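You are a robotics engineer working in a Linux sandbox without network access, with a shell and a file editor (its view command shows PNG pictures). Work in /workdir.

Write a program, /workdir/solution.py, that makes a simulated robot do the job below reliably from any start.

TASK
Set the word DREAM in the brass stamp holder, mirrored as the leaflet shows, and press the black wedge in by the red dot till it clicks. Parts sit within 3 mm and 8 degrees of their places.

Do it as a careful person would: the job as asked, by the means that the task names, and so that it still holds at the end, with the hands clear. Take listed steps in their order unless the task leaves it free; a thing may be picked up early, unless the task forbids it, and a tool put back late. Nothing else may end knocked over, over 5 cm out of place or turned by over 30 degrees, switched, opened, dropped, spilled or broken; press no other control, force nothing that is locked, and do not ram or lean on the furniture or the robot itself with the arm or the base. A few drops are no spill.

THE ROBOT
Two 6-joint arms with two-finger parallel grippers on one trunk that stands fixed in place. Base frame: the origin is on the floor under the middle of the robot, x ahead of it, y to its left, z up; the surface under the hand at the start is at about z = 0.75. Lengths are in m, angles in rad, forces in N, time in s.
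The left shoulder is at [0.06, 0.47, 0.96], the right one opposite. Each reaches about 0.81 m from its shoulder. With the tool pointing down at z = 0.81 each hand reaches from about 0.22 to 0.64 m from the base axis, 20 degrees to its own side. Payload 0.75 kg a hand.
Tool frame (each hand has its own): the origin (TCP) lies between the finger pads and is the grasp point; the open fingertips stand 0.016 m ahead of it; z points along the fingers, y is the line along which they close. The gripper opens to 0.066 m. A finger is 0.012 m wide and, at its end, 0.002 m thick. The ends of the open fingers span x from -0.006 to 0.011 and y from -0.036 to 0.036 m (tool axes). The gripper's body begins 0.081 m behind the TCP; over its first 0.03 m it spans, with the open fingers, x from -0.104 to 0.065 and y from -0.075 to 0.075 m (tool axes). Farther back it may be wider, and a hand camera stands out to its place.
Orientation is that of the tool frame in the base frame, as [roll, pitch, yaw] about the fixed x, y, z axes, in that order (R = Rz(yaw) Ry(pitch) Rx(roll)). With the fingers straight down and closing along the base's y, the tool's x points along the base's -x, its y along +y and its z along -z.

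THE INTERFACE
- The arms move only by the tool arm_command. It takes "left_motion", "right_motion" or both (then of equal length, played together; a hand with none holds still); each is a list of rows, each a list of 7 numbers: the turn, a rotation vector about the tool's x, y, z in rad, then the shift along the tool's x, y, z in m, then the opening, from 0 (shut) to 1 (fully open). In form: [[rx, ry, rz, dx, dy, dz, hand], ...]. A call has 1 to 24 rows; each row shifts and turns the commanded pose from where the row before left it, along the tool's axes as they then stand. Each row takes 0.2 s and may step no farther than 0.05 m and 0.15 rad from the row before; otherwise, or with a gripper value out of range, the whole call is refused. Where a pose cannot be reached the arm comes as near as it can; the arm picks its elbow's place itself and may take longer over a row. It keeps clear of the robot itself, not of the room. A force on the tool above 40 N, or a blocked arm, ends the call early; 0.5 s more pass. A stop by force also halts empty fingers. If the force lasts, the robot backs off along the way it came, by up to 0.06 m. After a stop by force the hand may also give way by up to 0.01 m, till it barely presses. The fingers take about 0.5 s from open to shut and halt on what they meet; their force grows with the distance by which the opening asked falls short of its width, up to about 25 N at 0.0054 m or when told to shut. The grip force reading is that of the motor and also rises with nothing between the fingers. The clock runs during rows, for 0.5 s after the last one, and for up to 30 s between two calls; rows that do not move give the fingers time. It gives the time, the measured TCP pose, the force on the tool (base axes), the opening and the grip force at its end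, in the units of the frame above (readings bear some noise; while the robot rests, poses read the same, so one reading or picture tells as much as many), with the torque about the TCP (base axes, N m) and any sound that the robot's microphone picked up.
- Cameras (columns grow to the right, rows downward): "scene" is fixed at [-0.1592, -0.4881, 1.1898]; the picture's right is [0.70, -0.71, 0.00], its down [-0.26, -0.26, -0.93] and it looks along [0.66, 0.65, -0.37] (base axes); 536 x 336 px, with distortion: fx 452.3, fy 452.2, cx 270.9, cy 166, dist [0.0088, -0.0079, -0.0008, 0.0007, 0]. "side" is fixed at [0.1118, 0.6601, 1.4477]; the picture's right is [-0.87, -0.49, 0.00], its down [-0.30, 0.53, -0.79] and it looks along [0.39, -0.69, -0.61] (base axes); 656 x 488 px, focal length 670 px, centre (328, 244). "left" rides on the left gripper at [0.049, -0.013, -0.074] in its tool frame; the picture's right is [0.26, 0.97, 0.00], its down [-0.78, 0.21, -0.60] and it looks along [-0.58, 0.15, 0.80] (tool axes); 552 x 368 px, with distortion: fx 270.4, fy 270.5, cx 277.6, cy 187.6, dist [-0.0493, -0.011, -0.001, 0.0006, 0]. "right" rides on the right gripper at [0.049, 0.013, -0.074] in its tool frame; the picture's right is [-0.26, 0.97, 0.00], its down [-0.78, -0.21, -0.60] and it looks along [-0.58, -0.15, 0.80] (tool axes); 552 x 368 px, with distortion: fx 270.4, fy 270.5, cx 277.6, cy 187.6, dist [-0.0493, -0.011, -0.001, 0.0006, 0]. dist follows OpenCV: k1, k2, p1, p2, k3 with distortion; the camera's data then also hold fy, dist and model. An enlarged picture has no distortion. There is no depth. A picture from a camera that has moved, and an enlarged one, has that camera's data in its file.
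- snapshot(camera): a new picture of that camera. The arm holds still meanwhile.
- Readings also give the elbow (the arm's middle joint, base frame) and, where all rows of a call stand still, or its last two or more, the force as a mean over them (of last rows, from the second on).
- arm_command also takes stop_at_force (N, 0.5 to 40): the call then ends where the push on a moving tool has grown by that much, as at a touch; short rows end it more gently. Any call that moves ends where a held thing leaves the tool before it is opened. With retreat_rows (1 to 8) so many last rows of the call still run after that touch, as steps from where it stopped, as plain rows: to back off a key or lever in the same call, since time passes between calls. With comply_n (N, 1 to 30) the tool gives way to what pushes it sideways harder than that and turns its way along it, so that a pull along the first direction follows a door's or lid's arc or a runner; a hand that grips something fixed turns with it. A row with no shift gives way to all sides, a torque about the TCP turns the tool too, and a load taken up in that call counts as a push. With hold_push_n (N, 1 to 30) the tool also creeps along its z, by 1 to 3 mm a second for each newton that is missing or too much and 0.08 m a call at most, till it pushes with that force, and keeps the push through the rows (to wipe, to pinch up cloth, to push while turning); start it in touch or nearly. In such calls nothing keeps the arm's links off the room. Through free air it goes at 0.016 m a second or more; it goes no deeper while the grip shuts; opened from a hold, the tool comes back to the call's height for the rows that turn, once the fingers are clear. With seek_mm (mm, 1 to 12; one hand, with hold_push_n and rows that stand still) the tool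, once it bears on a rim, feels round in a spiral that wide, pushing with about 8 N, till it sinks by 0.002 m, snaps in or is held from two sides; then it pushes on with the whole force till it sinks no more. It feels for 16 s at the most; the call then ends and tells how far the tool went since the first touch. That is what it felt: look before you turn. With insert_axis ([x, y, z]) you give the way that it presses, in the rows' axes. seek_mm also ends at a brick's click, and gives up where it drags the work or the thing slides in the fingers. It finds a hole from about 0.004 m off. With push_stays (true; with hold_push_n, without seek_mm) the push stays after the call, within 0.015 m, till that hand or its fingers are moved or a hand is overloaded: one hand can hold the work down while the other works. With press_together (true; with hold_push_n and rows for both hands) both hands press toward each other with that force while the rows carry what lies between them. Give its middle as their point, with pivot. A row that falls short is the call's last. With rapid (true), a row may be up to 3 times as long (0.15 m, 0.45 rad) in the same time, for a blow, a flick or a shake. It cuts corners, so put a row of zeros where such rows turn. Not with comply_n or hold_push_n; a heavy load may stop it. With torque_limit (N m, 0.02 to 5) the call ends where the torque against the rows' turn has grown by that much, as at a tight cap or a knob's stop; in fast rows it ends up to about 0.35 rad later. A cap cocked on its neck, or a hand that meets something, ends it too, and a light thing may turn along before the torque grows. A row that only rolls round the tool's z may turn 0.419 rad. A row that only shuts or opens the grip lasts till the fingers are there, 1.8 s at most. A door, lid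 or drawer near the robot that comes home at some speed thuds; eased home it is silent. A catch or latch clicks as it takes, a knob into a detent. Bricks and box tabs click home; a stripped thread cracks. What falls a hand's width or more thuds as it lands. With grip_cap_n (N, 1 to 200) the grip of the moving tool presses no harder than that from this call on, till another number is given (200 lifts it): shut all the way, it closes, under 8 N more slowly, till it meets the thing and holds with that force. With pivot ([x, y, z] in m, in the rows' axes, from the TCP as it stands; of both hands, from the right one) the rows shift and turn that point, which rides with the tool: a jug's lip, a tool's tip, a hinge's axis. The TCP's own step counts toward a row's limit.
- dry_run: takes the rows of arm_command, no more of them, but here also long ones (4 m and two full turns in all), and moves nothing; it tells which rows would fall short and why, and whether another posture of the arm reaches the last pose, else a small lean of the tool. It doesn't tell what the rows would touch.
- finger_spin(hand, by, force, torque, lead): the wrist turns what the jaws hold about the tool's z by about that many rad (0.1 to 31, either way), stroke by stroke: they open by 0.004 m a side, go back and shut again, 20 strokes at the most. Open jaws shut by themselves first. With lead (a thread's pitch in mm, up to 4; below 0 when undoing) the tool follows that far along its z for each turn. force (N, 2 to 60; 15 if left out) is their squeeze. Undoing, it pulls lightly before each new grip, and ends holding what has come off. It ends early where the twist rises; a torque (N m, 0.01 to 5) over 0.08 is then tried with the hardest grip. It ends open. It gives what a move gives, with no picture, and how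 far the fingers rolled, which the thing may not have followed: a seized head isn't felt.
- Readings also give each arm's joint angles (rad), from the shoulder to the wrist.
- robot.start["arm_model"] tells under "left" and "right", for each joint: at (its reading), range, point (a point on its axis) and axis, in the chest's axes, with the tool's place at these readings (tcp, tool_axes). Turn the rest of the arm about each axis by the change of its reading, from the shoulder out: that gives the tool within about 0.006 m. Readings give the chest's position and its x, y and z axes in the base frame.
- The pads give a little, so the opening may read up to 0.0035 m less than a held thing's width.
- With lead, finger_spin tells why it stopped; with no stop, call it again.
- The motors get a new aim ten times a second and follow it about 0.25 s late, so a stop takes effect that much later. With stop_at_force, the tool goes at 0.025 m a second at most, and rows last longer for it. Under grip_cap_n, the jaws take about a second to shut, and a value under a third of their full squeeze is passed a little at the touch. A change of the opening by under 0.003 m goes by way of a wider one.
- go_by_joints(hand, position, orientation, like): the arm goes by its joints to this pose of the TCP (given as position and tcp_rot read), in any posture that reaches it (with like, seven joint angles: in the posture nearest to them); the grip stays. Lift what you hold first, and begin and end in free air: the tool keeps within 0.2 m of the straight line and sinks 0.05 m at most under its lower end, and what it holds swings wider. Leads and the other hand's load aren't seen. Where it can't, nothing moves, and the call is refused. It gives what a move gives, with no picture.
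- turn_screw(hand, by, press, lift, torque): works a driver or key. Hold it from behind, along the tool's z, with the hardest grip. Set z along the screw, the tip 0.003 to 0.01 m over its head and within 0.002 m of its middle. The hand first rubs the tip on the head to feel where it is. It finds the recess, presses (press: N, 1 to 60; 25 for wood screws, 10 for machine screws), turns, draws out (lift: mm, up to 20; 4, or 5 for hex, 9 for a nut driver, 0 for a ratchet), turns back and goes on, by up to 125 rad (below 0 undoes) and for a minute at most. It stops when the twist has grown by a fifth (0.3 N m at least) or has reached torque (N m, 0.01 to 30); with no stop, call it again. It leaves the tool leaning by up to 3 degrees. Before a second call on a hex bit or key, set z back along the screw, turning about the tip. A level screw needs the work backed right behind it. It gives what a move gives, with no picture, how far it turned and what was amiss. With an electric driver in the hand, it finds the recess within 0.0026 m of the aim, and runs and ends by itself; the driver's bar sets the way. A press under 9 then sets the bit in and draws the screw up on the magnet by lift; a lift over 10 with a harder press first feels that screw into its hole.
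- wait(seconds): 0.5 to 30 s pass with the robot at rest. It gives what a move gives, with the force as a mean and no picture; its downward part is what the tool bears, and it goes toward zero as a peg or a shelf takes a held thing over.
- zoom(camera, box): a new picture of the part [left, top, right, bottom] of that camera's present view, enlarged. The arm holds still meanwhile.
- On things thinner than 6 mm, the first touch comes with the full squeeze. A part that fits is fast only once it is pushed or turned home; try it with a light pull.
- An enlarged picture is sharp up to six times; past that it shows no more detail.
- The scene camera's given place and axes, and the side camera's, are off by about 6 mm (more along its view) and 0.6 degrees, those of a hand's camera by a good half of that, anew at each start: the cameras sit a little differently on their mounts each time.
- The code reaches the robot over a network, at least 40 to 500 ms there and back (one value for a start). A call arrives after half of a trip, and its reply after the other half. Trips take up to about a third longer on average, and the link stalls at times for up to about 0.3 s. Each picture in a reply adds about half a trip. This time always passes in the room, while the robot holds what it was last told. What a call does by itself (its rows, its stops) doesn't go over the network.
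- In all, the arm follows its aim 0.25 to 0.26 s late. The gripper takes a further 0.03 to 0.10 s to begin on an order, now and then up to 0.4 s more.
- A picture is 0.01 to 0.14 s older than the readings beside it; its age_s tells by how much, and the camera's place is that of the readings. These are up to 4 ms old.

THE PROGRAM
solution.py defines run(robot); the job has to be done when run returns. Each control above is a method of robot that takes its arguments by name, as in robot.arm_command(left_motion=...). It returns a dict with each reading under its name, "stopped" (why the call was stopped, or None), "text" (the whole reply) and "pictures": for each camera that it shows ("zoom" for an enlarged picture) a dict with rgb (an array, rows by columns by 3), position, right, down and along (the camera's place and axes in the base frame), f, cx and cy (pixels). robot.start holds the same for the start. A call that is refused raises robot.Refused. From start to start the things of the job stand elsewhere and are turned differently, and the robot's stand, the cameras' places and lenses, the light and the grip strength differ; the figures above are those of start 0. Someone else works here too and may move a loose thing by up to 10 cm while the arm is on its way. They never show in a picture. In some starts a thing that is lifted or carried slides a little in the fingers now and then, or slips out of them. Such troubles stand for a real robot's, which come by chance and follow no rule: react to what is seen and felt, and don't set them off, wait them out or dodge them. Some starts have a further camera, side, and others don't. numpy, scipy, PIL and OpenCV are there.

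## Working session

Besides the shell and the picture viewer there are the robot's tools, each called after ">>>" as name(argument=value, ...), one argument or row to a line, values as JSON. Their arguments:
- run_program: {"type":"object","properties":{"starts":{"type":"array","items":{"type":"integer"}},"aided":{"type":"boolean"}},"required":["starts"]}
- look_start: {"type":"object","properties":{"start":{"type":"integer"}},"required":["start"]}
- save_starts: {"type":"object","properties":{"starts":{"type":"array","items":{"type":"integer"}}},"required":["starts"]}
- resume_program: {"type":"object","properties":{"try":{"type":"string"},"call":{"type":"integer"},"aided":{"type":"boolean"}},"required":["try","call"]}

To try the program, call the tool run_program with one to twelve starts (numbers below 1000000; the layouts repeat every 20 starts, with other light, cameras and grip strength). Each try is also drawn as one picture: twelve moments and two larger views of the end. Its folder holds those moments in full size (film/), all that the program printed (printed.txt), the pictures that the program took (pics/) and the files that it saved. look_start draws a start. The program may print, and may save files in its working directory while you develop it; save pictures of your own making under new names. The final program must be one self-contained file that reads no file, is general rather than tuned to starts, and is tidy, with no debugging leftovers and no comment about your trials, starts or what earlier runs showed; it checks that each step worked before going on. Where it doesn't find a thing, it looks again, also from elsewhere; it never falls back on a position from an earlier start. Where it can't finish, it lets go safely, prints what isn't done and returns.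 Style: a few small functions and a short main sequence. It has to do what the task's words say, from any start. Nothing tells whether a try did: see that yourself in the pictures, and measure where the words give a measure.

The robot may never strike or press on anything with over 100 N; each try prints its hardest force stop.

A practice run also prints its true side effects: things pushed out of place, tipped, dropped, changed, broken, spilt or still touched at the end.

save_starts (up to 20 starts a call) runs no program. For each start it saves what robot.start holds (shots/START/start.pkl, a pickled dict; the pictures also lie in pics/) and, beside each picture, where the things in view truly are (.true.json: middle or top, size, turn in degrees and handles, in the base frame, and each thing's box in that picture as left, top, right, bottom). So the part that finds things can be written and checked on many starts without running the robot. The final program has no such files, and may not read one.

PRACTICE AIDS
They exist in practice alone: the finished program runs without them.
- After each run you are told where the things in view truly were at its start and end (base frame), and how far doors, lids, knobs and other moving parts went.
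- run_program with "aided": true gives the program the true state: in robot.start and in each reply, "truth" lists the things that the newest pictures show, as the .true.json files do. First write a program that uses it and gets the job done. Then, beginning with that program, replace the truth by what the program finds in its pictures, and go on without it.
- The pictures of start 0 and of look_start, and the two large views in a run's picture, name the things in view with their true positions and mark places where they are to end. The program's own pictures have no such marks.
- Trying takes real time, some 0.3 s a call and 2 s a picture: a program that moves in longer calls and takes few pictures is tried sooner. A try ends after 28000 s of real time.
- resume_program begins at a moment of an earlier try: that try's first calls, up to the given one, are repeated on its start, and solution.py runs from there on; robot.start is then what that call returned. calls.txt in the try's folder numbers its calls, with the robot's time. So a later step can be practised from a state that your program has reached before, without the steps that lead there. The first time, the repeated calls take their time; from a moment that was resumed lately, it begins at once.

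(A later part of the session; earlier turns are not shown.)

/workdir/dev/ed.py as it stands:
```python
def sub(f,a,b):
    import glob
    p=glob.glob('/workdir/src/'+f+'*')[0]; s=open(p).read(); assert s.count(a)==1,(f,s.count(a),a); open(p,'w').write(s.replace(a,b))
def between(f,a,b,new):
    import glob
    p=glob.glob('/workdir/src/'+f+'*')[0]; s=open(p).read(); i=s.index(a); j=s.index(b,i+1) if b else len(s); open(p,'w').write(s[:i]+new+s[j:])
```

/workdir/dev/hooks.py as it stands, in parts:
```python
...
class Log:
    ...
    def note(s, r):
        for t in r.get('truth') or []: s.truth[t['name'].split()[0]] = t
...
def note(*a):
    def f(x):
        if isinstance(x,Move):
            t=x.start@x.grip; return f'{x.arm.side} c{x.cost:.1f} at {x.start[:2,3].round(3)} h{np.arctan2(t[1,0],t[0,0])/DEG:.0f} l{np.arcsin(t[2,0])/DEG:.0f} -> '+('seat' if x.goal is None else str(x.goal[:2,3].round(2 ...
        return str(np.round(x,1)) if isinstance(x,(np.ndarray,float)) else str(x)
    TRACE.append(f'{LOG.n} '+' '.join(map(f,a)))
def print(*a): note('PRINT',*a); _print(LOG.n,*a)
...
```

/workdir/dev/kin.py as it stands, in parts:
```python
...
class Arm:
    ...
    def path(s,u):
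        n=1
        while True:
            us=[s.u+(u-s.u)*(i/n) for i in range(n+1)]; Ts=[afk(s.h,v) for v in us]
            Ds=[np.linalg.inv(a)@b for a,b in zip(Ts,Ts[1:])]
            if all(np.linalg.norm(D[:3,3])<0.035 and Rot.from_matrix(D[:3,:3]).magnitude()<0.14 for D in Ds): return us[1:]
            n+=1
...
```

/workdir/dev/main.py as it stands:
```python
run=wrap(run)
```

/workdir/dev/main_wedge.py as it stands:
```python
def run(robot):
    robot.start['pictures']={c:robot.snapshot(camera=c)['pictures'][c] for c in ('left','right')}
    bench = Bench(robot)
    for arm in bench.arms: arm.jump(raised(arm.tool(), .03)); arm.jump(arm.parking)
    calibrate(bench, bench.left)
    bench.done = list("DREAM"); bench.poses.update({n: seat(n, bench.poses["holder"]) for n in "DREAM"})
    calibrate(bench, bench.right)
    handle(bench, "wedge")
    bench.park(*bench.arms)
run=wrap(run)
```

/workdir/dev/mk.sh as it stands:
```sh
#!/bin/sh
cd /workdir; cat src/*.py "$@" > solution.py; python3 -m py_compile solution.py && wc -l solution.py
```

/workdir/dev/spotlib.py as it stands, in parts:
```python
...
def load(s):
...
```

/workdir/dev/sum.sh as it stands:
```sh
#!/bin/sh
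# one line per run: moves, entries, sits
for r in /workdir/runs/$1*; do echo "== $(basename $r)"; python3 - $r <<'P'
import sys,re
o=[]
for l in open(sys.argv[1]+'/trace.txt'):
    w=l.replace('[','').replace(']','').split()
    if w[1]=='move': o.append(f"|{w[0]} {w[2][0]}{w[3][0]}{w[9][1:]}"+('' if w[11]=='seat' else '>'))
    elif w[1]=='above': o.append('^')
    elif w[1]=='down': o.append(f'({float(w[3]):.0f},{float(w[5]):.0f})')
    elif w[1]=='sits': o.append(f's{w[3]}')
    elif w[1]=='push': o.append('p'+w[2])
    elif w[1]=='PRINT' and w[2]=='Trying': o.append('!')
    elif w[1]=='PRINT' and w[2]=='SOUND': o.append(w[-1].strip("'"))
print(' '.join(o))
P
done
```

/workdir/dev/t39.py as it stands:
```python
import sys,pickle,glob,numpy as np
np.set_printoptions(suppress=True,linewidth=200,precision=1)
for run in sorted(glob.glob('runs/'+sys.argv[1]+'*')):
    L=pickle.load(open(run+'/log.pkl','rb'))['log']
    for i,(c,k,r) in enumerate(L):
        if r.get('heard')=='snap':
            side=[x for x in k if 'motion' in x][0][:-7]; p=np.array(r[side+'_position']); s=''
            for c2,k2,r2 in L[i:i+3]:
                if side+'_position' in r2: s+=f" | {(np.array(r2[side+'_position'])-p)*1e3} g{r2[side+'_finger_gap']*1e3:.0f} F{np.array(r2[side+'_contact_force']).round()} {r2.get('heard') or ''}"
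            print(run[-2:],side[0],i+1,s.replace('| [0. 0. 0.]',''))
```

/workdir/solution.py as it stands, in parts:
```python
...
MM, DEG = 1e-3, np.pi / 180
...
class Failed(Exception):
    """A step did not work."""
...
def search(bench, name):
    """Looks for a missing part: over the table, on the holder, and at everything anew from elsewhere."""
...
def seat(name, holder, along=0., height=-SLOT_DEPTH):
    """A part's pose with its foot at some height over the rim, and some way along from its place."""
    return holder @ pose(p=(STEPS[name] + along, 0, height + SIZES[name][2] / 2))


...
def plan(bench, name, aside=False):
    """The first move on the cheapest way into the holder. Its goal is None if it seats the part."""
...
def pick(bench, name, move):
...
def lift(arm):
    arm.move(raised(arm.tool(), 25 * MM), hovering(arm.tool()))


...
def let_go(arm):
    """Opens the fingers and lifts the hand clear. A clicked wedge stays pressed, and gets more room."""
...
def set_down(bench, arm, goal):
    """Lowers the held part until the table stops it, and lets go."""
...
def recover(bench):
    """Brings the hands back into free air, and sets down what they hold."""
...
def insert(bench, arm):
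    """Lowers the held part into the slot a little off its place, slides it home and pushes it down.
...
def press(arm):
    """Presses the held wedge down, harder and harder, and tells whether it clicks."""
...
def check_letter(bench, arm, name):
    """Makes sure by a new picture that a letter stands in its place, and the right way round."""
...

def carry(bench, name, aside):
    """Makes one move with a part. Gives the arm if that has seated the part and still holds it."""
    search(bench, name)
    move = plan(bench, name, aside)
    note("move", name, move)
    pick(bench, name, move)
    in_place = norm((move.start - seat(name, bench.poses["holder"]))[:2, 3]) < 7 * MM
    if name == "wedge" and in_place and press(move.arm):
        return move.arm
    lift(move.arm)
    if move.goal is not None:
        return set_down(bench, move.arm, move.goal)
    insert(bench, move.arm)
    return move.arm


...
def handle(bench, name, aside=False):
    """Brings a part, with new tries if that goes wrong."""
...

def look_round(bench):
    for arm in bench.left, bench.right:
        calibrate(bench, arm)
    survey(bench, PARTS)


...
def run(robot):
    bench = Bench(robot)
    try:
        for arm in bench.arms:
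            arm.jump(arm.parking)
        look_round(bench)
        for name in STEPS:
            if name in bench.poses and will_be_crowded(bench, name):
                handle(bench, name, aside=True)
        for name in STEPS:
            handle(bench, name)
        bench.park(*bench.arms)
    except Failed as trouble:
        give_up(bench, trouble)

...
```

```bash
cd /workdir; dev/sum.sh 024; python3 dev/t39.py 024; python3 dev/t41.py 024; awk '$1>=300' runs/024_start46/trace.txt | cut -c1-90; python3 dev/aims.py runs/024_start46 310 320
```

```text
== 024_start33
|49 Dr35 ^ (-0,-10) s-0.2 |86 Rr15 ! |101 Rr-20> |124 Rr15 ^ (-0,-11) s-2.5 |161 Er20 ^ ^ (-0,-12) s-0.6 |206 Ar20 ^ (-1,-12) s0.1 |242 Ml40 ^ (-0,-12) s-1.1 |277 wl40 ^ snap (-0,-8)
== 024_start40
|47 Dr20 ^ (-0,-12) s-1.3 |82 Rl40 ^ (1,-10) s2.1 |121 Er30 ^ (0,-11) s-0.7 |158 Ar35 ^ (0,-12) s-0.3 |192 Mr35 ^ (-3,-6) ^ (-2,-11) s-3.3 |246 wr40 ^ (-1,-8) snap p3
== 024_start41
|51 Dr-10> |75 Dr15 ^ (0,-12) s0.9 |104 Rl10> |131 Rr15 ^ (1,-12) s-0.8 |165 Er0> |183 Er15 ^ (0,-12) s0.5 |218 Ar15 ! |232 Ar15 ^ (-1,-11) s0.5 |266 Mr45 ^ (-3,-8) s-2.6 |301 wr20 ^ snap (-1,-9)
== 024_start42
|46 Dl-20> |74 Dr15 ^ (0,-12) s1.2 |109 Rl0> |132 Rr15 ^ (1,-12) s1.5 |164 Er20 ^ (-1,-12) s-0.5 |197 Al0> |217 Ar20 ^ (-0,-11) s-0. |248 Ml0> |272 Mr25 ^ (-1,-11) s-0.6 |306 wl40 ^ snap (-1,-12)
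== 024_start43
|52 Dr20 ^ (0,-11) s-0.1 |83 Rl-0> |106 Rl40> |125 Rr25 ^ (-0,-12) s-1.3 |167 Er30 ^ (-0,-11) s-0. |203 Al35> |235 Ar35 ^ (-0,-12) s-0.8 |273 Mr25 ^ (-2,-9) s-1.8 |312 wl25 ^ (-0,-12) snap p3
== 024_start44
|47 Dr15 ^ ^ (1,-12) s1.3 |96 Rl-20> ! |113 Rl-20> |135 Rr20 ^ (-0,-11) s1.5 |171 El40 ^ (2,-11) s-0.2 |209 Ar20 ^ (-2,-12) s-5.4 |248 Mr35 ^ (0,-12) s1.3 |288 wl25 ^ ^ (0,-11) snap p3
== 024_start45
|49 Dr20 ! |68 Dr20 ^ (0,-12) s-0. |99 Rr0> |122 Rr25 ! |129 Rr25 ^ (-1,-11) s-2. |160 El35 ^ (0,-11) s1.3 |202 Al35 ^ (2,-13) s1.5 |237 Mr35 ^ ^ (-0,-12) s-0.5 |285 wl25 ^ (-1,-11) snap p3
== 024_start46
|47 Dr25 ^ (0,-11) s1.2 |85 Rr35> |107 Rr30 ^ (1,-11) s1.2 |145 Er30 ^ (0,-11) s0.5 |180 Ar-40> |200 Ar35 ^ (-0,-13) s-1.8 |232 Mr40 ^ (-2,-8) ^ (-1,-12) s-1.3 |284 wr45 ^ (-1,-11) snap p3 pop ! |321 wr45 snap
== 024_start47
|49 Dr15 ^ (1,-13) s1.3 |82 Rr15 ^ (-2,-12) s-3.5 |116 Er-10> |137 Er15 ^ (-0,-12) s-0.6 |172 Ar30 ^ (1,-11) s0.1 |216 Ml-30> |238 Mr15 ^ (0,-12) s1.3 |274 wr15 ^ (0,-11) snap p3
== 024_start48
|47 Dr20 ^ (0,-13) s0.4 |83 Rr-20> |106 Rr25 ^ (-2,-11) s-2.2 |142 Er-0> |167 Er30 ^ (-1,-13) s-1.1 |196 Al0> |223 Ar30 ^ (-1,-9) s-0.4 |262 Mr35 ^ (-0,-12) s-0. |297 wl15 ^ (-0,-11) snap p3
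33 l 300   g27 F[-5.  3. -0.] snap | [-1.   2.3 -1.8] g51 F[-6.  4.  2.]  | [ 0.  18.7 58.7] g51 F[ 6. -4. -2.] 
40 r 276   g27 F[-3. -3.  7.] snap | [-0.5 -3.3 -9. ] g51 F[-1. -2.  1.]  | [  2.  -20.7  50.3] g51 F[ 7.  5. -1.] 
41 r 327   g27 F[3. 0. 1.] snap | [ 0.   0.  -0.1] g27 F[-1. -2.  1.]  | [ 0.1  0.4 -0.1] g27 F[ 1. -2.  2.] 
42 l 342   g27 F[-3.  2.  3.] snap | [-0.2 -0.4 -0.1] g51 F[-1.  0.  1.]  | [-0.1 19.  57.4] g51 F[ 2. -2. -2.] 
43 l 342   g27 F[-1. -4.  4.] snap | [ 1.4  9.8 -9.4] g51 F[-3.  2.  0.]  | [ 1.5 20.5 54.7] g51 F[ 6. -4. -1.] 
44 l 336   g27 F[-0. -2.  5.] snap | [ 0.2  7.9 -8.9] g51 F[-1.  0.  1.]  | [ 4.1 18.3 55.9] g51 F[ 5. -4. -2.] 
45 l 320   g27 F[ 3. -5.  4.] snap | [ 1.5  9.5 -8.7] g51 F[1. 0. 1.]  | [ 4.6 20.1 54.5] g51 F[ 6. -4. -1.] 
46 r 317   g27 F[ 0. -0.  8.] snap | [-0.4  0.1  0.3] g51 F[1. 0. 0.] pop | [  0.7 -22.   58.3] g51 F[ 5.  4. -2.] 
46 r 332   g27 F[-5. -3.  2.] snap | [-0.1  0.4  0.2] g51 F[-3. -1.  1.]  | [  2.  -21.3  58.6] g51 F[ 6.  4. -2.] 
47 r 300   g27 F[ 1. -0.  9.] snap | [-1.1 -0.3  0.3] g51 F[-2. -2.  0.]  | [-2.3 -8.3 63.1] g51 F[ 1.  0. -2.] 
48 l 336   g27 F[-3.  1.  3.] snap | [ 0.4 -0.6 -0.6] g51 F[ 3. -4.  0.]  | [ 1.   5.7 66. ] g51 F[ 3. -3. -1.] 
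024/33 300 l SNAP pos [-0.4 -0.2  4.3] rot [ 0.7 -0.2  0.1] F [-5.  3. -0.] e [  6 -12 -13  -2   5   3]
024/40 276 r SNAP pos [-0.7  0.5 -0.8] rot [-0.1 -1.   0.8] F [-3. -3.  7.] e [  0 -18  18 -10  -6  -9]
024/41 327 r SNAP pos [-0.5  1.   3.6] rot [-1.3 -0.8  0.5] F [3. 0. 1.] e [ 11 -22  11  11  -8   5]
024/42 342 l SNAP pos [-0.6  0.1  0.6] rot [-0.2 -0.2  0.4] F [-3.  2.  3.] e [  1 -14   0 -10  -4  16]
024/43 342 l SNAP pos [-0.1 -0.4  0.1] rot [ 0.5  0.1 -0.3] F [-1. -4.  4.] e [  9   6 -10  22   7   1]
024/44 336 l SNAP pos [ 0.6 -0.4 -0.6] rot [0.3 0.1 0. ] F [-0. -2.  5.] e [ 8 -3  1 19 11  0]
024/45 320 l SNAP pos [-0.7 -1.1 -0.6] rot [ 0.6  0.2 -0.2] F [ 3. -5.  4.] e [10  4 -6 19 16 -1]
024/46 317 r SNAP pos [-0.1  0.5 -0.2] rot [ 0.4 -0.5  0.2] F [ 0. -0.  8.] e [ 10   1 -15 -17  10  -1]
024/46 332 r SNAP pos [ 0.   0.7 -0.5] rot [0.7 0.7 0.2] F [-5. -3.  2.] e [  4 -10 -15   5   2  -1]
024/47 300 r SNAP pos [-0.2  1.1 -0.7] rot [-1.6 -1.4  0.3] F [ 1. -0.  9.] e [ 4 -9  0 -2 -1  3]
024/48 336 l SNAP pos [-0.2 -0.3 -0.1] rot [ 0.  -0.3 -0.2] F [-3.  1.  3.] e [  8 -12  12  11  -2  -2]
301 held wedge [ 0.3  2.3  3.5  8.2 -0.3  0.2]
305 fit wedge q0.75 s99
305 load wedge [ 0.  -0.1 -0.3 -0.2  0.6 -0.1] q0.75
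306 fit holder q0.68 s129
306 learn r holder [548.2 -61.1 781.6] 2+1 -90
309 fit wedge q0.71 s89
309 load wedge [ 0.1 -0.   0.2  0.1  0.  -0.1] q0.71
310 fit holder q0.62 s82
312 above wedge [1.5 0.4 1.2]
314 in wedge [ 2.2 -0.3 -6.6]
315 slid wedge [-0.5 -0.1 -8.3]
316 down wedge [ -0.9   0.2 -11. ]
317 PRINT SOUND ['heard: snap']
317 push 3 [548.7 -31.6 796.4] True
318 PRINT SOUND ['heard: pop']
319 PRINT Trying again: the wedge came loose again
321 move wedge right c1.5 at [ 0.548 -0.02 ] h90 l45 -> seat
323 fit wedge q0.75 s93
323 fit wedge q0.75 s93
323 fit wedge q0.75 s94
323 identify wedge 94.2 q0.74 True [547.5 -19.7 782.8]
323 learn r wedge [547.4 -19.8 783. ] 2+1 -89
329 fit wedge q0.84 s135
331 fit wedge q0.83 s131
331 held wedge [-0.4  0.4  1.1  0.8 10.6  8.3]
332 PRINT SOUND ['heard: snap']
311  5 daim   -9    7    3  -17   21   -6 | dq   -9    6    9  -15   13   -7 | e   -3   -8  -15    6    9   -2
312  2 daim   -3    3    2   27   -9  -18 | dq   -5    4    4   27   -4  -18 | e   -1   -9  -18    6    5   -1
313  4 daim    0   11    2   10   -9  -18 | dq   -0   11    2   12  -13  -21 | e   -1   -9  -18    4    9    1
314  2 daim   -0    4    1    2    7   -3 | dq   -1    1    3   -1    6   -3 | e    1   -6  -19    7   11    1
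315  3 daim   13    2    0   13  -16   -6 | dq    2    5    1   15  -10   -5 | e   11   -9  -20    5    5    1
316  3 daim    2    5    1   -0   -9   -7 | dq    1    5   -1   -1   -6   -0 | e   12   -8  -18    6    2   -5
317  3 daim   -0    7    5  -36    1   -0 | dq    2   -2    2  -12   -6   -4 | e   10    1  -15  -17   10   -1
318  4 daim    0    0   -0   -0    0    0 | dq    0    0   -1   -0    3   -1 | e   10    1  -14  -17    7   -0
319  8 daim  -46 -190  102    2   59   15 | dq  -34 -150   97  -24   58   22 | e   -3  -39   -9    9    8   -7
320  0 daim    4   14   -3    2   -3    4 | dq   -0   -1    3    3   -3   -3 | e    2  -25  -15    8    9   -1
```

```bash
cd /workdir && python3 - <<'E'
import sys; sys.path.insert(0,'dev')
from ed import *
between('g','def carry(bench, name, aside):','def look_round','''def carry(bench, name, aside=False):
    """Makes one move with a part. If that seats it, gives the arm, which still holds it."""
    search(bench, name)
    move = plan(bench, name, aside)
    note("move", name, move)
    pick(bench, name, move)
    in_place = norm((move.start - seat(name, bench.poses["holder"]))[:2, 3]) < 7 * MM
    if name == "wedge" and in_place and press(move.arm):
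        return move.arm
    lift(move.arm)
    if move.goal is None:
        insert(bench, move.arm)
        return move.arm
    set_down(bench, move.arm, move.goal)
    return None


def put_aside(bench, name):
    carry(bench, name, aside=True)


def put_in(bench, name):
    """Takes a part into the holder, setting it down on the way as often as needed."""
    for _ in range(4):
        if arm := carry(bench, name):
            break
    else:
        raise Failed(f"{name} can't be turned the right way")
    let_go(arm)
    if name != "wedge":
        check_letter(bench, arm, name)
    bench.poses[name] = seat(name, bench.poses["holder"])
    if name == "wedge" and not arm.clicked:
        raise Failed("the wedge came loose again")
    bench.done.append(name)


def persist(step, bench, name):
    """Does a step with a part, with new tries if that goes wrong."""
    for failures in range(12):
        try:
            if failures:
                recover(bench)
            if failures in (4, 8):
                look_round(bench)
            return step(bench, name)
        except Failed as trouble:
            print("Trying again:", trouble)
    raise Failed(f"too many tries with {name}")


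''')
sub('g','handle(bench, name, aside=True)','persist(put_aside, bench, name)')
sub('g','            handle(bench, name)','            persist(put_in, bench, name)')
s=open('dev/main_wedge.py').read().replace('handle(bench, "wedge")','persist(put_in, bench, "wedge")'); open('dev/main_wedge.py','w').write(s)
E
cat > dev/final.sh <<'E'
#!/bin/sh
cd /workdir; cat src/*.py | grep -v -E '^\s*note\(|# note$' > solution.py; python3 -m py_compile solution.py && wc -l solution.py; grep -n "note" solution.py | grep -v -i "notes\|notice"
E
chmod +x dev/final.sh; dev/final.sh; python3 -m pyflakes solution.py 2>&1 | head; awk 'length>125' solution.py | wc -l; dev/mk.sh dev/hooks.py dev/main.py
```

```text
1193 solution.py
python3.13: No module named pyflakes
2
1276 solution.py
```

>>> run_program(
  starts=[49,50,51,52,53,54,55,56,57,58,59,60],
)

```text
start 49: the program ran to its end; ended at 774 s after 331 calls; force stops 0; side effects: none; picture: runs/025_start49/film.png
truly, at the start (base frame, m): pink letter block middle [0.632, -0.094, 0.765], turned -14.0 degrees; yellow letter block middle [0.47, -0.125, 0.773], turned -129.0 degrees; green letter block middle [0.497, 0.136, 0.773], turned 161.0 degrees; blue letter block middle [0.387, 0.178, 0.765], turned 89.0 degrees; purple letter block middle [0.598, -0.275, 0.765], turned 71.0 degrees; locking wedge middle [0.333, -0.112, 0.763], turned 74.0 degrees; orange letter block middle [0.46, 0.115, 0.773], turned -90.0 degrees; brass stamp holder middle [0.505, -0.01, 0.77], turned -90.0 degrees; lettering board middle [0.505, -0.01, 0.757], turned -90.0 degrees; red letter block middle [0.545, -0.195, 0.773], turned -90.0 degrees; teal letter block middle [0.545, 0.175, 0.773], turned 90.0 degrees
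truly, at the end (base frame, m): pink letter block middle [0.505, -0.048, 0.785], turned -90.0 degrees; yellow letter block middle [0.47, -0.125, 0.773], turned -129.0 degrees; green letter block middle [0.497, 0.136, 0.773], turned 161.0 degrees; blue letter block middle [0.387, 0.178, 0.765], turned 89.0 degrees; purple letter block middle [0.598, -0.275, 0.765], turned 71.0 degrees; locking wedge middle [0.333, -0.112, 0.763], turned 74.0 degrees; red letter block middle [0.545, -0.195, 0.773], turned -90.0 degrees; orange letter block middle [0.46, 0.115, 0.773], turned -90.0 degrees; teal letter block middle [0.545, 0.175, 0.773], turned 90.0 degrees
109 Trying again: R is no longer where it was
123 Trying again: R is no longer where it was
139 Trying again: R is no longer where it was
155 Trying again: R is no longer where it was
203 Trying again: R is no longer where it was
220 Trying again: R is no longer where it was
226 Trying again: R is no longer where it was
242 Trying again: R is no longer where it was
290 Trying again: R is no longer where it was
306 Trying again: R is no longer where it was
321 Trying again: R is no longer where it was
327 Trying again: R is no longer where it was
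327 Not done: R, E, A, M, wedge (too many tries with R)
331 calls 331 cpu 198

start 50: the program ran to its end; ended at 545 s after 305 calls; force stops 0; side effects: none; picture: runs/025_start50/film.png
truly, at the start (base frame, m): pink letter block middle [0.327, -0.047, 0.765], turned -24.0 degrees; yellow letter block middle [0.408, -0.13, 0.773], turned -151.0 degrees; green letter block middle [0.484, -0.146, 0.773], turned 5.0 degrees; blue letter block middle [0.456, 0.036, 0.773], turned -164.0 degrees; purple letter block middle [0.532, 0.14, 0.773], turned -9.0 degrees; locking wedge middle [0.468, -0.097, 0.771], turned -159.0 degrees; orange letter block middle [0.46, 0.115, 0.773], turned -90.0 degrees; red letter block middle [0.545, -0.195, 0.773], turned -90.0 degrees; brass stamp holder middle [0.505, -0.01, 0.77], turned -90.0 degrees; teal letter block middle [0.545, 0.175, 0.773], turned 90.0 degrees; lettering board middle [0.505, -0.01, 0.757], turned -90.0 degrees; stamp leaflet middle [0.758, -0.102, 0.883], turned -101.0 degrees
truly, at the end (base frame, m): pink letter block middle [0.505, -0.048, 0.785], turned -90.0 degrees; yellow letter block middle [0.505, -0.032, 0.785], turned -90.0 degrees; green letter block middle [0.505, -0.016, 0.785], turned -90.0 degrees; blue letter block middle [0.505, 0.0, 0.785], turned -90.0 degrees; purple letter block middle [0.506, 0.016, 0.785], turned -90.0 degrees; locking wedge middle [0.505, 0.031, 0.784], turned -90.0 degrees; red letter block middle [0.545, -0.195, 0.773], turned -90.0 degrees; orange letter block middle [0.46, 0.115, 0.773], turned -90.0 degrees; teal letter block middle [0.545, 0.175, 0.773], turned 90.0 degrees
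301 SOUND ['heard: snap']
305 calls 305 cpu 75

start 51: the program ran to its end; ended at 609 s after 324 calls; force stops 0; side effects: none; picture: runs/025_start51/film.png
truly, at the start (base frame, m): pink letter block middle [0.57, -0.024, 0.773], turned -166.0 degrees; yellow letter block middle [0.447, 0.067, 0.773], turned 2.0 degrees; green letter block middle [0.553, -0.229, 0.773], turned -150.0 degrees; blue letter block middle [0.354, -0.154, 0.765], turned -108.0 degrees; purple letter block middle [0.362, -0.047, 0.765], turned 25.0 degrees; locking wedge middle [0.452, -0.052, 0.771], turned 32.0 degrees; orange letter block middle [0.46, 0.115, 0.773], turned -90.0 degrees; brass stamp holder middle [0.505, -0.01, 0.77], turned -90.0 degrees; teal letter block middle [0.545, 0.175, 0.773], turned 90.0 degrees; red letter block middle [0.545, -0.195, 0.773], turned -90.0 degrees; lettering board middle [0.505, -0.01, 0.757], turned -90.0 degrees; stamp leaflet middle [0.745, 0.046, 0.883], turned -94.0 degrees
truly, at the end (base frame, m): pink letter block middle [0.504, -0.049, 0.785], turned -90.0 degrees; yellow letter block middle [0.504, -0.033, 0.785], turned -90.0 degrees; green letter block middle [0.505, -0.017, 0.785], turned -90.0 degrees; blue letter block middle [0.504, -0.001, 0.785], turned -90.0 degrees; purple letter block middle [0.505, 0.015, 0.785], turned -90.0 degrees; locking wedge middle [0.504, 0.03, 0.784], turned 90.0 degrees; red letter block middle [0.545, -0.195, 0.773], turned -90.0 degrees; orange letter block middle [0.46, 0.115, 0.773], turned -90.0 degrees; teal letter block middle [0.545, 0.175, 0.773], turned 90.0 degrees
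320 SOUND ['heard: snap']
324 calls 324 cpu 83

start 52: the program ran to its end; ended at 541 s after 289 calls; force stops 0; side effects: none; picture: runs/025_start52/film.png
truly, at the start (base frame, m): pink letter block middle [0.568, -0.236, 0.773], turned -138.0 degrees; yellow letter block middle [0.426, -0.137, 0.773], turned -90.0 degrees; green letter block middle [0.635, 0.168, 0.758], turned 167.0 degrees; blue letter block middle [0.386, -0.086, 0.765], turned 177.0 degrees; purple letter block middle [0.342, -0.074, 0.765], turned -131.0 degrees; locking wedge middle [0.454, 0.023, 0.771], turned 17.0 degrees; orange letter block middle [0.46, 0.115, 0.773], turned -90.0 degrees; red letter block middle [0.545, -0.195, 0.773], turned -90.0 degrees; brass stamp holder middle [0.505, -0.01, 0.77], turned -90.0 degrees; lettering board middle [0.505, -0.01, 0.757], turned -90.0 degrees; teal letter block middle [0.545, 0.175, 0.773], turned 90.0 degrees
truly, at the end (base frame, m): pink letter block middle [0.504, -0.048, 0.785], turned -90.0 degrees; yellow letter block middle [0.505, -0.032, 0.785], turned -90.0 degrees; green letter block middle [0.504, -0.016, 0.785], turned -91.0 degrees; blue letter block middle [0.505, 0.0, 0.785], turned -89.0 degrees; purple letter block middle [0.505, 0.017, 0.785], turned -90.0 degrees; locking wedge middle [0.505, 0.031, 0.784], turned -91.0 degrees; red letter block middle [0.545, -0.195, 0.773], turned -90.0 degrees; orange letter block middle [0.46, 0.115, 0.773], turned -90.0 degrees; teal letter block middle [0.545, 0.175, 0.773], turned 90.0 degrees
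285 SOUND ['heard: snap']
289 calls 289 cpu 83

start 53: the program ran to its end; ended at 454 s after 281 calls; force stops 0; side effects: none; picture: runs/025_start53/film.png
truly, at the start (base frame, m): pink letter block middle [0.601, -0.144, 0.773], turned -139.0 degrees; yellow letter block middle [0.542, -0.207, 0.773], turned -64.0 degrees; green letter block middle [0.427, -0.194, 0.773], turned 128.0 degrees; blue letter block middle [0.364, -0.178, 0.765], turned -152.0 degrees; purple letter block middle [0.349, 0.11, 0.765], turned 175.0 degrees; locking wedge middle [0.418, -0.02, 0.771], turned 61.0 degrees; orange letter block middle [0.46, 0.065, 0.773], turned -90.0 degrees; red letter block middle [0.545, -0.245, 0.773], turned -90.0 degrees; teal letter block middle [0.545, 0.125, 0.773], turned 90.0 degrees; brass stamp holder middle [0.505, -0.06, 0.77], turned -90.0 degrees; lettering board middle [0.505, -0.06, 0.757], turned -90.0 degrees
truly, at the end (base frame, m): pink letter block middle [0.505, -0.098, 0.785], turned -90.0 degrees; yellow letter block middle [0.505, -0.082, 0.785], turned -90.0 degrees; green letter block middle [0.505, -0.066, 0.785], turned -89.0 degrees; blue letter block middle [0.505, -0.05, 0.785], turned -89.0 degrees; purple letter block middle [0.505, -0.034, 0.785], turned -89.0 degrees; locking wedge middle [0.504, -0.019, 0.784], turned 90.0 degrees; red letter block middle [0.545, -0.245, 0.773], turned -90.0 degrees; slotted stand middle [0.505, 0.68, 0.76], turned -90.0 degrees; teal letter block middle [0.545, 0.125, 0.773], turned 90.0 degrees; orange letter block middle [0.46, 0.065, 0.773], turned -90.0 degrees
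277 SOUND ['heard: snap']
281 calls 281 cpu 66

start 54: the program ran to its end; ended at 665 s after 381 calls; force stops 0; side effects: none; picture: runs/025_start54/film.png
truly, at the start (base frame, m): pink letter block middle [0.438, 0.058, 0.765], turned -85.0 degrees; yellow letter block middle [0.461, -0.22, 0.773], turned 95.0 degrees; green letter block middle [0.431, 0.022, 0.765], turned -6.0 degrees; blue letter block middle [0.42, 0.112, 0.758], turned -18.0 degrees; purple letter block middle [0.602, 0.034, 0.773], turned -18.0 degrees; locking wedge middle [0.379, -0.129, 0.763], turned 28.0 degrees; orange letter block middle [0.51, 0.065, 0.773], turned -90.0 degrees; teal letter block middle [0.595, 0.125, 0.773], turned 90.0 degrees; brass stamp holder middle [0.555, -0.06, 0.77], turned -90.0 degrees; lettering board middle [0.555, -0.06, 0.757], turned -90.0 degrees
truly, at the end (base frame, m): pink letter block middle [0.555, -0.098, 0.785], turned -90.0 degrees; yellow letter block middle [0.555, -0.082, 0.785], turned -90.0 degrees; green letter block middle [0.555, -0.066, 0.785], turned -90.0 degrees; blue letter block middle [0.555, -0.05, 0.785], turned -90.0 degrees; purple letter block middle [0.556, -0.032, 0.785], turned -90.0 degrees; locking wedge middle [0.556, -0.018, 0.784], turned -90.0 degrees; red letter block middle [0.595, -0.245, 0.773], turned -90.0 degrees; slotted stand middle [0.555, 0.68, 0.76], turned -90.0 degrees
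377 SOUND ['heard: snap']
381 calls 381 cpu 114

start 55: the program ran to its end; ended at 568 s after 296 calls; force stops 0; side effects: none; picture: runs/025_start55/film.png
truly, at the start (base frame, m): pink letter block middle [0.39, -0.186, 0.765], turned -148.0 degrees; yellow letter block middle [0.377, -0.071, 0.765], turned 99.0 degrees; green letter block middle [0.515, -0.098, 0.773], turned -143.0 degrees; blue letter block middle [0.32, -0.024, 0.765], turned -93.0 degrees; purple letter block middle [0.433, -0.091, 0.773], turned -136.0 degrees; locking wedge middle [0.386, -0.024, 0.763], turned -146.0 degrees; orange letter block middle [0.46, 0.115, 0.773], turned -90.0 degrees; brass stamp holder middle [0.505, -0.01, 0.77], turned -90.0 degrees; lettering board middle [0.505, -0.01, 0.757], turned -90.0 degrees; teal letter block middle [0.545, 0.175, 0.773], turned 90.0 degrees; red letter block middle [0.545, -0.195, 0.773], turned -90.0 degrees
truly, at the end (base frame, m): pink letter block middle [0.505, -0.049, 0.785], turned -90.0 degrees; yellow letter block middle [0.504, -0.033, 0.785], turned -90.0 degrees; green letter block middle [0.505, -0.017, 0.785], turned -90.0 degrees; blue letter block middle [0.504, -0.001, 0.785], turned -90.0 degrees; purple letter block middle [0.504, 0.015, 0.785], turned -90.0 degrees; locking wedge middle [0.504, 0.031, 0.784], turned -89.0 degrees; red letter block middle [0.545, -0.195, 0.773], turned -90.0 degrees; orange letter block middle [0.46, 0.115, 0.773], turned -90.0 degrees; teal letter block middle [0.545, 0.175, 0.773], turned 90.0 degrees
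292 SOUND ['heard: snap']
296 calls 296 cpu 79

start 56: the program ran to its end; ended at 804 s after 360 calls; force stops 0; side effects: none; picture: runs/025_start56/film.png
truly, at the start (base frame, m): pink letter block middle [0.532, -0.26, 0.758], turned 4.0 degrees; yellow letter block middle [0.512, 0.21, 0.773], turned 59.0 degrees; green letter block middle [0.366, -0.229, 0.765], turned 34.0 degrees; blue letter block middle [0.55, -0.044, 0.773], turned -110.0 degrees; purple letter block middle [0.321, -0.07, 0.765], turned 39.0 degrees; locking wedge middle [0.375, 0.005, 0.763], turned -105.0 degrees; orange letter block middle [0.46, 0.115, 0.773], turned -90.0 degrees; brass stamp holder middle [0.505, -0.01, 0.77], turned -90.0 degrees; lettering board middle [0.505, -0.01, 0.757], turned -90.0 degrees; red letter block middle [0.545, -0.195, 0.773], turned -90.0 degrees; teal letter block middle [0.545, 0.175, 0.773], turned 90.0 degrees; stamp leaflet middle [0.777, 0.019, 0.883], turned -100.0 degrees
truly, at the end (base frame, m): pink letter block middle [0.506, -0.048, 0.785], turned -90.0 degrees; yellow letter block middle [0.506, -0.032, 0.785], turned -90.0 degrees; green letter block middle [0.506, -0.016, 0.785], turned -90.0 degrees; blue letter block middle [0.506, 0.0, 0.785], turned -90.0 degrees; purple letter block middle [0.506, 0.016, 0.785], turned -90.0 degrees; locking wedge middle [0.505, 0.031, 0.784], turned -90.0 degrees; red letter block middle [0.545, -0.195, 0.773], turned -90.0 degrees; orange letter block middle [0.46, 0.115, 0.773], turned -90.0 degrees; teal letter block middle [0.545, 0.175, 0.773], turned 90.0 degrees
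81 Trying again: D lies otherwise than it did
156 Trying again: R is no longer where it was
356 SOUND ['heard: snap']
360 calls 360 cpu 112

start 57: the program ran to its end; ended at 440 s after 265 calls; force stops 0; side effects: none; picture: runs/025_start57/film.png
truly, at the start (base frame, m): pink letter block middle [0.412, -0.209, 0.773], turned 127.0 degrees; yellow letter block middle [0.326, -0.095, 0.765], turned -102.0 degrees; green letter block middle [0.368, -0.045, 0.765], turned -99.0 degrees; blue letter block middle [0.517, 0.199, 0.765], turned -145.0 degrees; purple letter block middle [0.441, -0.158, 0.773], turned -164.0 degrees; locking wedge middle [0.388, -0.169, 0.756], turned 70.0 degrees; orange letter block middle [0.46, 0.015, 0.773], turned -90.0 degrees; red letter block middle [0.545, -0.295, 0.773], turned -90.0 degrees; teal letter block middle [0.545, 0.075, 0.773], turned 90.0 degrees; brass stamp holder middle [0.505, -0.11, 0.77], turned -90.0 degrees; lettering board middle [0.505, -0.11, 0.757], turned -90.0 degrees
truly, at the end (base frame, m): pink letter block middle [0.506, -0.149, 0.785], turned -90.0 degrees; yellow letter block middle [0.506, -0.133, 0.785], turned -90.0 degrees; green letter block middle [0.506, -0.117, 0.785], turned -90.0 degrees; blue letter block middle [0.506, -0.101, 0.785], turned -91.0 degrees; purple letter block middle [0.506, -0.084, 0.785], turned -90.0 degrees; locking wedge middle [0.505, -0.069, 0.784], turned 90.0 degrees; red letter block middle [0.545, -0.295, 0.773], turned -90.0 degrees; slotted stand middle [0.505, 0.63, 0.76], turned -90.0 degrees; brass stamp holder middle [0.505, -0.11, 0.77], turned -90.0 degrees; lettering board middle [0.505, -0.11, 0.757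], turned -90.0 degrees
261 SOUND ['heard: snap']
265 calls 265 cpu 70

start 58: the program ran to its end; ended at 673 s after 347 calls; force stops 0; side effects: none; picture: runs/025_start58/film.png
truly, at the start (base frame, m): pink letter block middle [0.357, -0.119, 0.765], turned 114.0 degrees; yellow letter block middle [0.624, -0.237, 0.758], turned -14.0 degrees; green letter block middle [0.359, -0.064, 0.765], turned 152.0 degrees; blue letter block middle [0.497, 0.145, 0.773], turned -108.0 degrees; purple letter block middle [0.304, 0.091, 0.765], turned 39.0 degrees; locking wedge middle [0.353, 0.087, 0.763], turned 100.0 degrees; orange letter block middle [0.46, 0.065, 0.773], turned -90.0 degrees; teal letter block middle [0.545, 0.125, 0.773], turned 90.0 degrees; brass stamp holder middle [0.505, -0.06, 0.77], turned -90.0 degrees; lettering board middle [0.505, -0.06, 0.757], turned -90.0 degrees; red letter block middle [0.545, -0.245, 0.773], turned -90.0 degrees
truly, at the end (base frame, m): pink letter block middle [0.505, -0.099, 0.785], turned -90.0 degrees; yellow letter block middle [0.504, -0.083, 0.785], turned -90.0 degrees; green letter block middle [0.504, -0.067, 0.785], turned -90.0 degrees; blue letter block middle [0.504, -0.05, 0.785], turned -90.0 degrees; purple letter block middle [0.504, -0.033, 0.785], turned -89.0 degrees; locking wedge middle [0.504, -0.019, 0.784], turned 90.0 degrees; red letter block middle [0.545, -0.245, 0.773], turned -90.0 degrees; slotted stand middle [0.505, 0.68, 0.76], turned -90.0 degrees; teal letter block middle [0.545, 0.125, 0.773], turned 90.0 degrees; orange letter block middle [0.46, 0.065, 0.773], turned -90.0 degrees
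343 SOUND ['heard: snap']
347 calls 347 cpu 110

start 59: the program ran to its end; ended at 642 s after 343 calls; force stops 0; side effects: none; picture: runs/025_start59/film.png
truly, at the start (base frame, m): pink letter block middle [0.346, -0.098, 0.765], turned 140.0 degrees; yellow letter block middle [0.6, -0.046, 0.773], turned -103.0 degrees; green letter block middle [0.372, -0.173, 0.76], turned -71.0 degrees; blue letter block middle [0.312, 0.099, 0.765], turned -91.0 degrees; purple letter block middle [0.348, -0.008, 0.765], turned -50.0 degrees; locking wedge middle [0.418, -0.092, 0.771], turned 6.0 degrees; red letter block middle [0.545, -0.245, 0.773], turned -90.0 degrees; orange letter block middle [0.46, 0.065, 0.773], turned -90.0 degrees; brass stamp holder middle [0.505, -0.06, 0.77], turned -90.0 degrees; teal letter block middle [0.545, 0.125, 0.773], turned 90.0 degrees; lettering board middle [0.505, -0.06, 0.757], turned -90.0 degrees
truly, at the end (base frame, m): pink letter block middle [0.506, -0.098, 0.785], turned -90.0 degrees; yellow letter block middle [0.506, -0.082, 0.785], turned -90.0 degrees; green letter block middle [0.506, -0.066, 0.785], turned -90.0 degrees; blue letter block middle [0.506, -0.05, 0.785], turned -90.0 degrees; purple letter block middle [0.506, -0.033, 0.785], turned -89.0 degrees; locking wedge middle [0.506, -0.019, 0.784], turned 91.0 degrees; red letter block middle [0.545, -0.245, 0.773], turned -90.0 degrees; slotted stand middle [0.505, 0.68, 0.76], turned -90.0 degrees; teal letter block middle [0.545, 0.125, 0.773], turned 90.0 degrees; orange letter block middle [0.46, 0.065, 0.773], turned -90.0 degrees
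135 Trying again: E lies otherwise than it did
159 Trying again: E lies otherwise than it did
185 Trying again: E lies otherwise than it did
339 SOUND ['heard: snap']
343 calls 343 cpu 138

start 60: the program ran to its end; ended at 436 s after 263 calls; force stops 0; side effects: none; picture: runs/025_start60/film.png
truly, at the start (base frame, m): pink letter block middle [0.344, 0.025, 0.765], turned -82.0 degrees; yellow letter block middle [0.544, 0.279, 0.765], turned 24.0 degrees; green letter block middle [0.363, 0.097, 0.765], turned -74.0 degrees; blue letter block middle [0.349, -0.105, 0.765], turned -71.0 degrees; purple letter block middle [0.484, -0.105, 0.773], turned -45.0 degrees; locking wedge middle [0.415, -0.032, 0.771], turned -61.0 degrees; orange letter block middle [0.46, 0.115, 0.773], turned -90.0 degrees; teal letter block middle [0.545, 0.175, 0.773], turned 90.0 degrees; brass stamp holder middle [0.505, -0.01, 0.77], turned -90.0 degrees; lettering board middle [0.505, -0.01, 0.757], turned -90.0 degrees; red letter block middle [0.545, -0.195, 0.773], turned -90.0 degrees; stamp leaflet middle [0.753, 0.039, 0.883], turned -87.0 degrees
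truly, at the end (base frame, m): pink letter block middle [0.505, -0.049, 0.785], turned -90.0 degrees; yellow letter block middle [0.505, -0.033, 0.785], turned -90.0 degrees; green letter block middle [0.505, -0.017, 0.785], turned -89.0 degrees; blue letter block middle [0.505, -0.001, 0.785], turned -89.0 degrees; purple letter block middle [0.505, 0.015, 0.785], turned -89.0 degrees; locking wedge middle [0.505, 0.031, 0.784], turned -89.0 degrees; red letter block middle [0.545, -0.195, 0.773], turned -90.0 degrees; orange letter block middle [0.46, 0.115, 0.773], turned -90.0 degrees; teal letter block middle [0.545, 0.175, 0.773], turned 90.0 degrees
259 SOUND ['heard: snap']
263 calls 263 cpu 62
```

```bash
cd /workdir && grep -E "identify [RPA] |move|PRINT|learn . R" runs/025_start49/trace.txt | awk '$1<=160' | cut -c1-90 | tail -32; python3 - <<'E'
import pickle,cv2,numpy as np
d=pickle.load(open('/workdir/runs/025_start49/log.pkl','rb'))
tr=open('/workdir/runs/025_start49/trace.txt').read().split('\n')
ns=[int(tr[i+k].split()[0]) for i,l in enumerate(tr) if ' move R' in l for k in (1,)][:3]
ims=[]
for n in ns:
    f=[f for f in d['fits'] if f['n']==n][0]
    ims.append(np.vstack([cv2.imdecode(f['pic']['png'],1)[...,::-1],cv2.imread(f'/workdir/runs/025_start49/dbg/{n:03d}.jpg')]))
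cv2.imwrite('/workdir/view/a.png',cv2.resize(np.hstack(ims),None,fx=.8,fy=.8,interpolation=cv2.INTER_AREA)); print(ns)
E
```

```text
39 identify R 136.2 q0.75 True [ 466.2 -121.7  769.9]
39 learn r R [ 466.7 -121.5  770.6] 2+1 -128
43 identify A 40.2 q0.55 True [ 410.6 -222.4  762.8]
48 identify P 108.9 q0.80 True [458.2 119.7 775.8]
49 identify A 92.6 q0.85 True [384.7 182.1 767.7]
50 identify P -23.2 q0.44 False [ 580.7 -243.5  762.1]
50 move D right c2.0 at [ 0.627 -0.09 ] h76 l40 -> [ 0.33 -0.24]
70 move D right c0.1 at [ 0.33  -0.238] h-180 l20 -> seat
74 identify A -29.8 q0.38 True [ 424.  -243.8  759.8]
105 move R right c0.3 at [ 0.468 -0.12 ] h52 l25 -> seat
109 PRINT Trying again: R is no longer where it was
114 identify A 36.5 q0.53 True [ 413.5 -220.7  762.8]
118 identify R 144.1 q0.75 True [ 470.2 -119.5  772.6]
118 learn r R [ 470.4 -119.4  772.8] 2+1 -128
118 move R right c0.3 at [ 0.47  -0.119] h52 l25 -> seat
123 PRINT Trying again: R is no longer where it was
129 identify A 40.6 q0.55 True [ 412.9 -221.9  761.8]
133 identify R 144.5 q0.75 True [ 469.1 -120.2  772.1]
133 learn r R [ 469.4 -120.1  772.3] 2+1 -128
134 identify A -0.7 q0.70 False [ 578.6 -242.4  759.4]
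134 move R right c0.3 at [ 0.469 -0.12 ] h52 l25 -> seat
139 PRINT Trying again: R is no longer where it was
145 identify A 39.2 q0.55 True [ 412.7 -221.1  762.4]
149 identify R 135.6 q0.75 True [ 469.8 -119.4  772.2]
149 learn r R [ 470.1 -119.3  772.4] 2+1 -128
150 move R right c0.3 at [ 0.47  -0.119] h52 l25 -> seat
155 PRINT Trying again: R is no longer where it was
[107, 121, 137]
```

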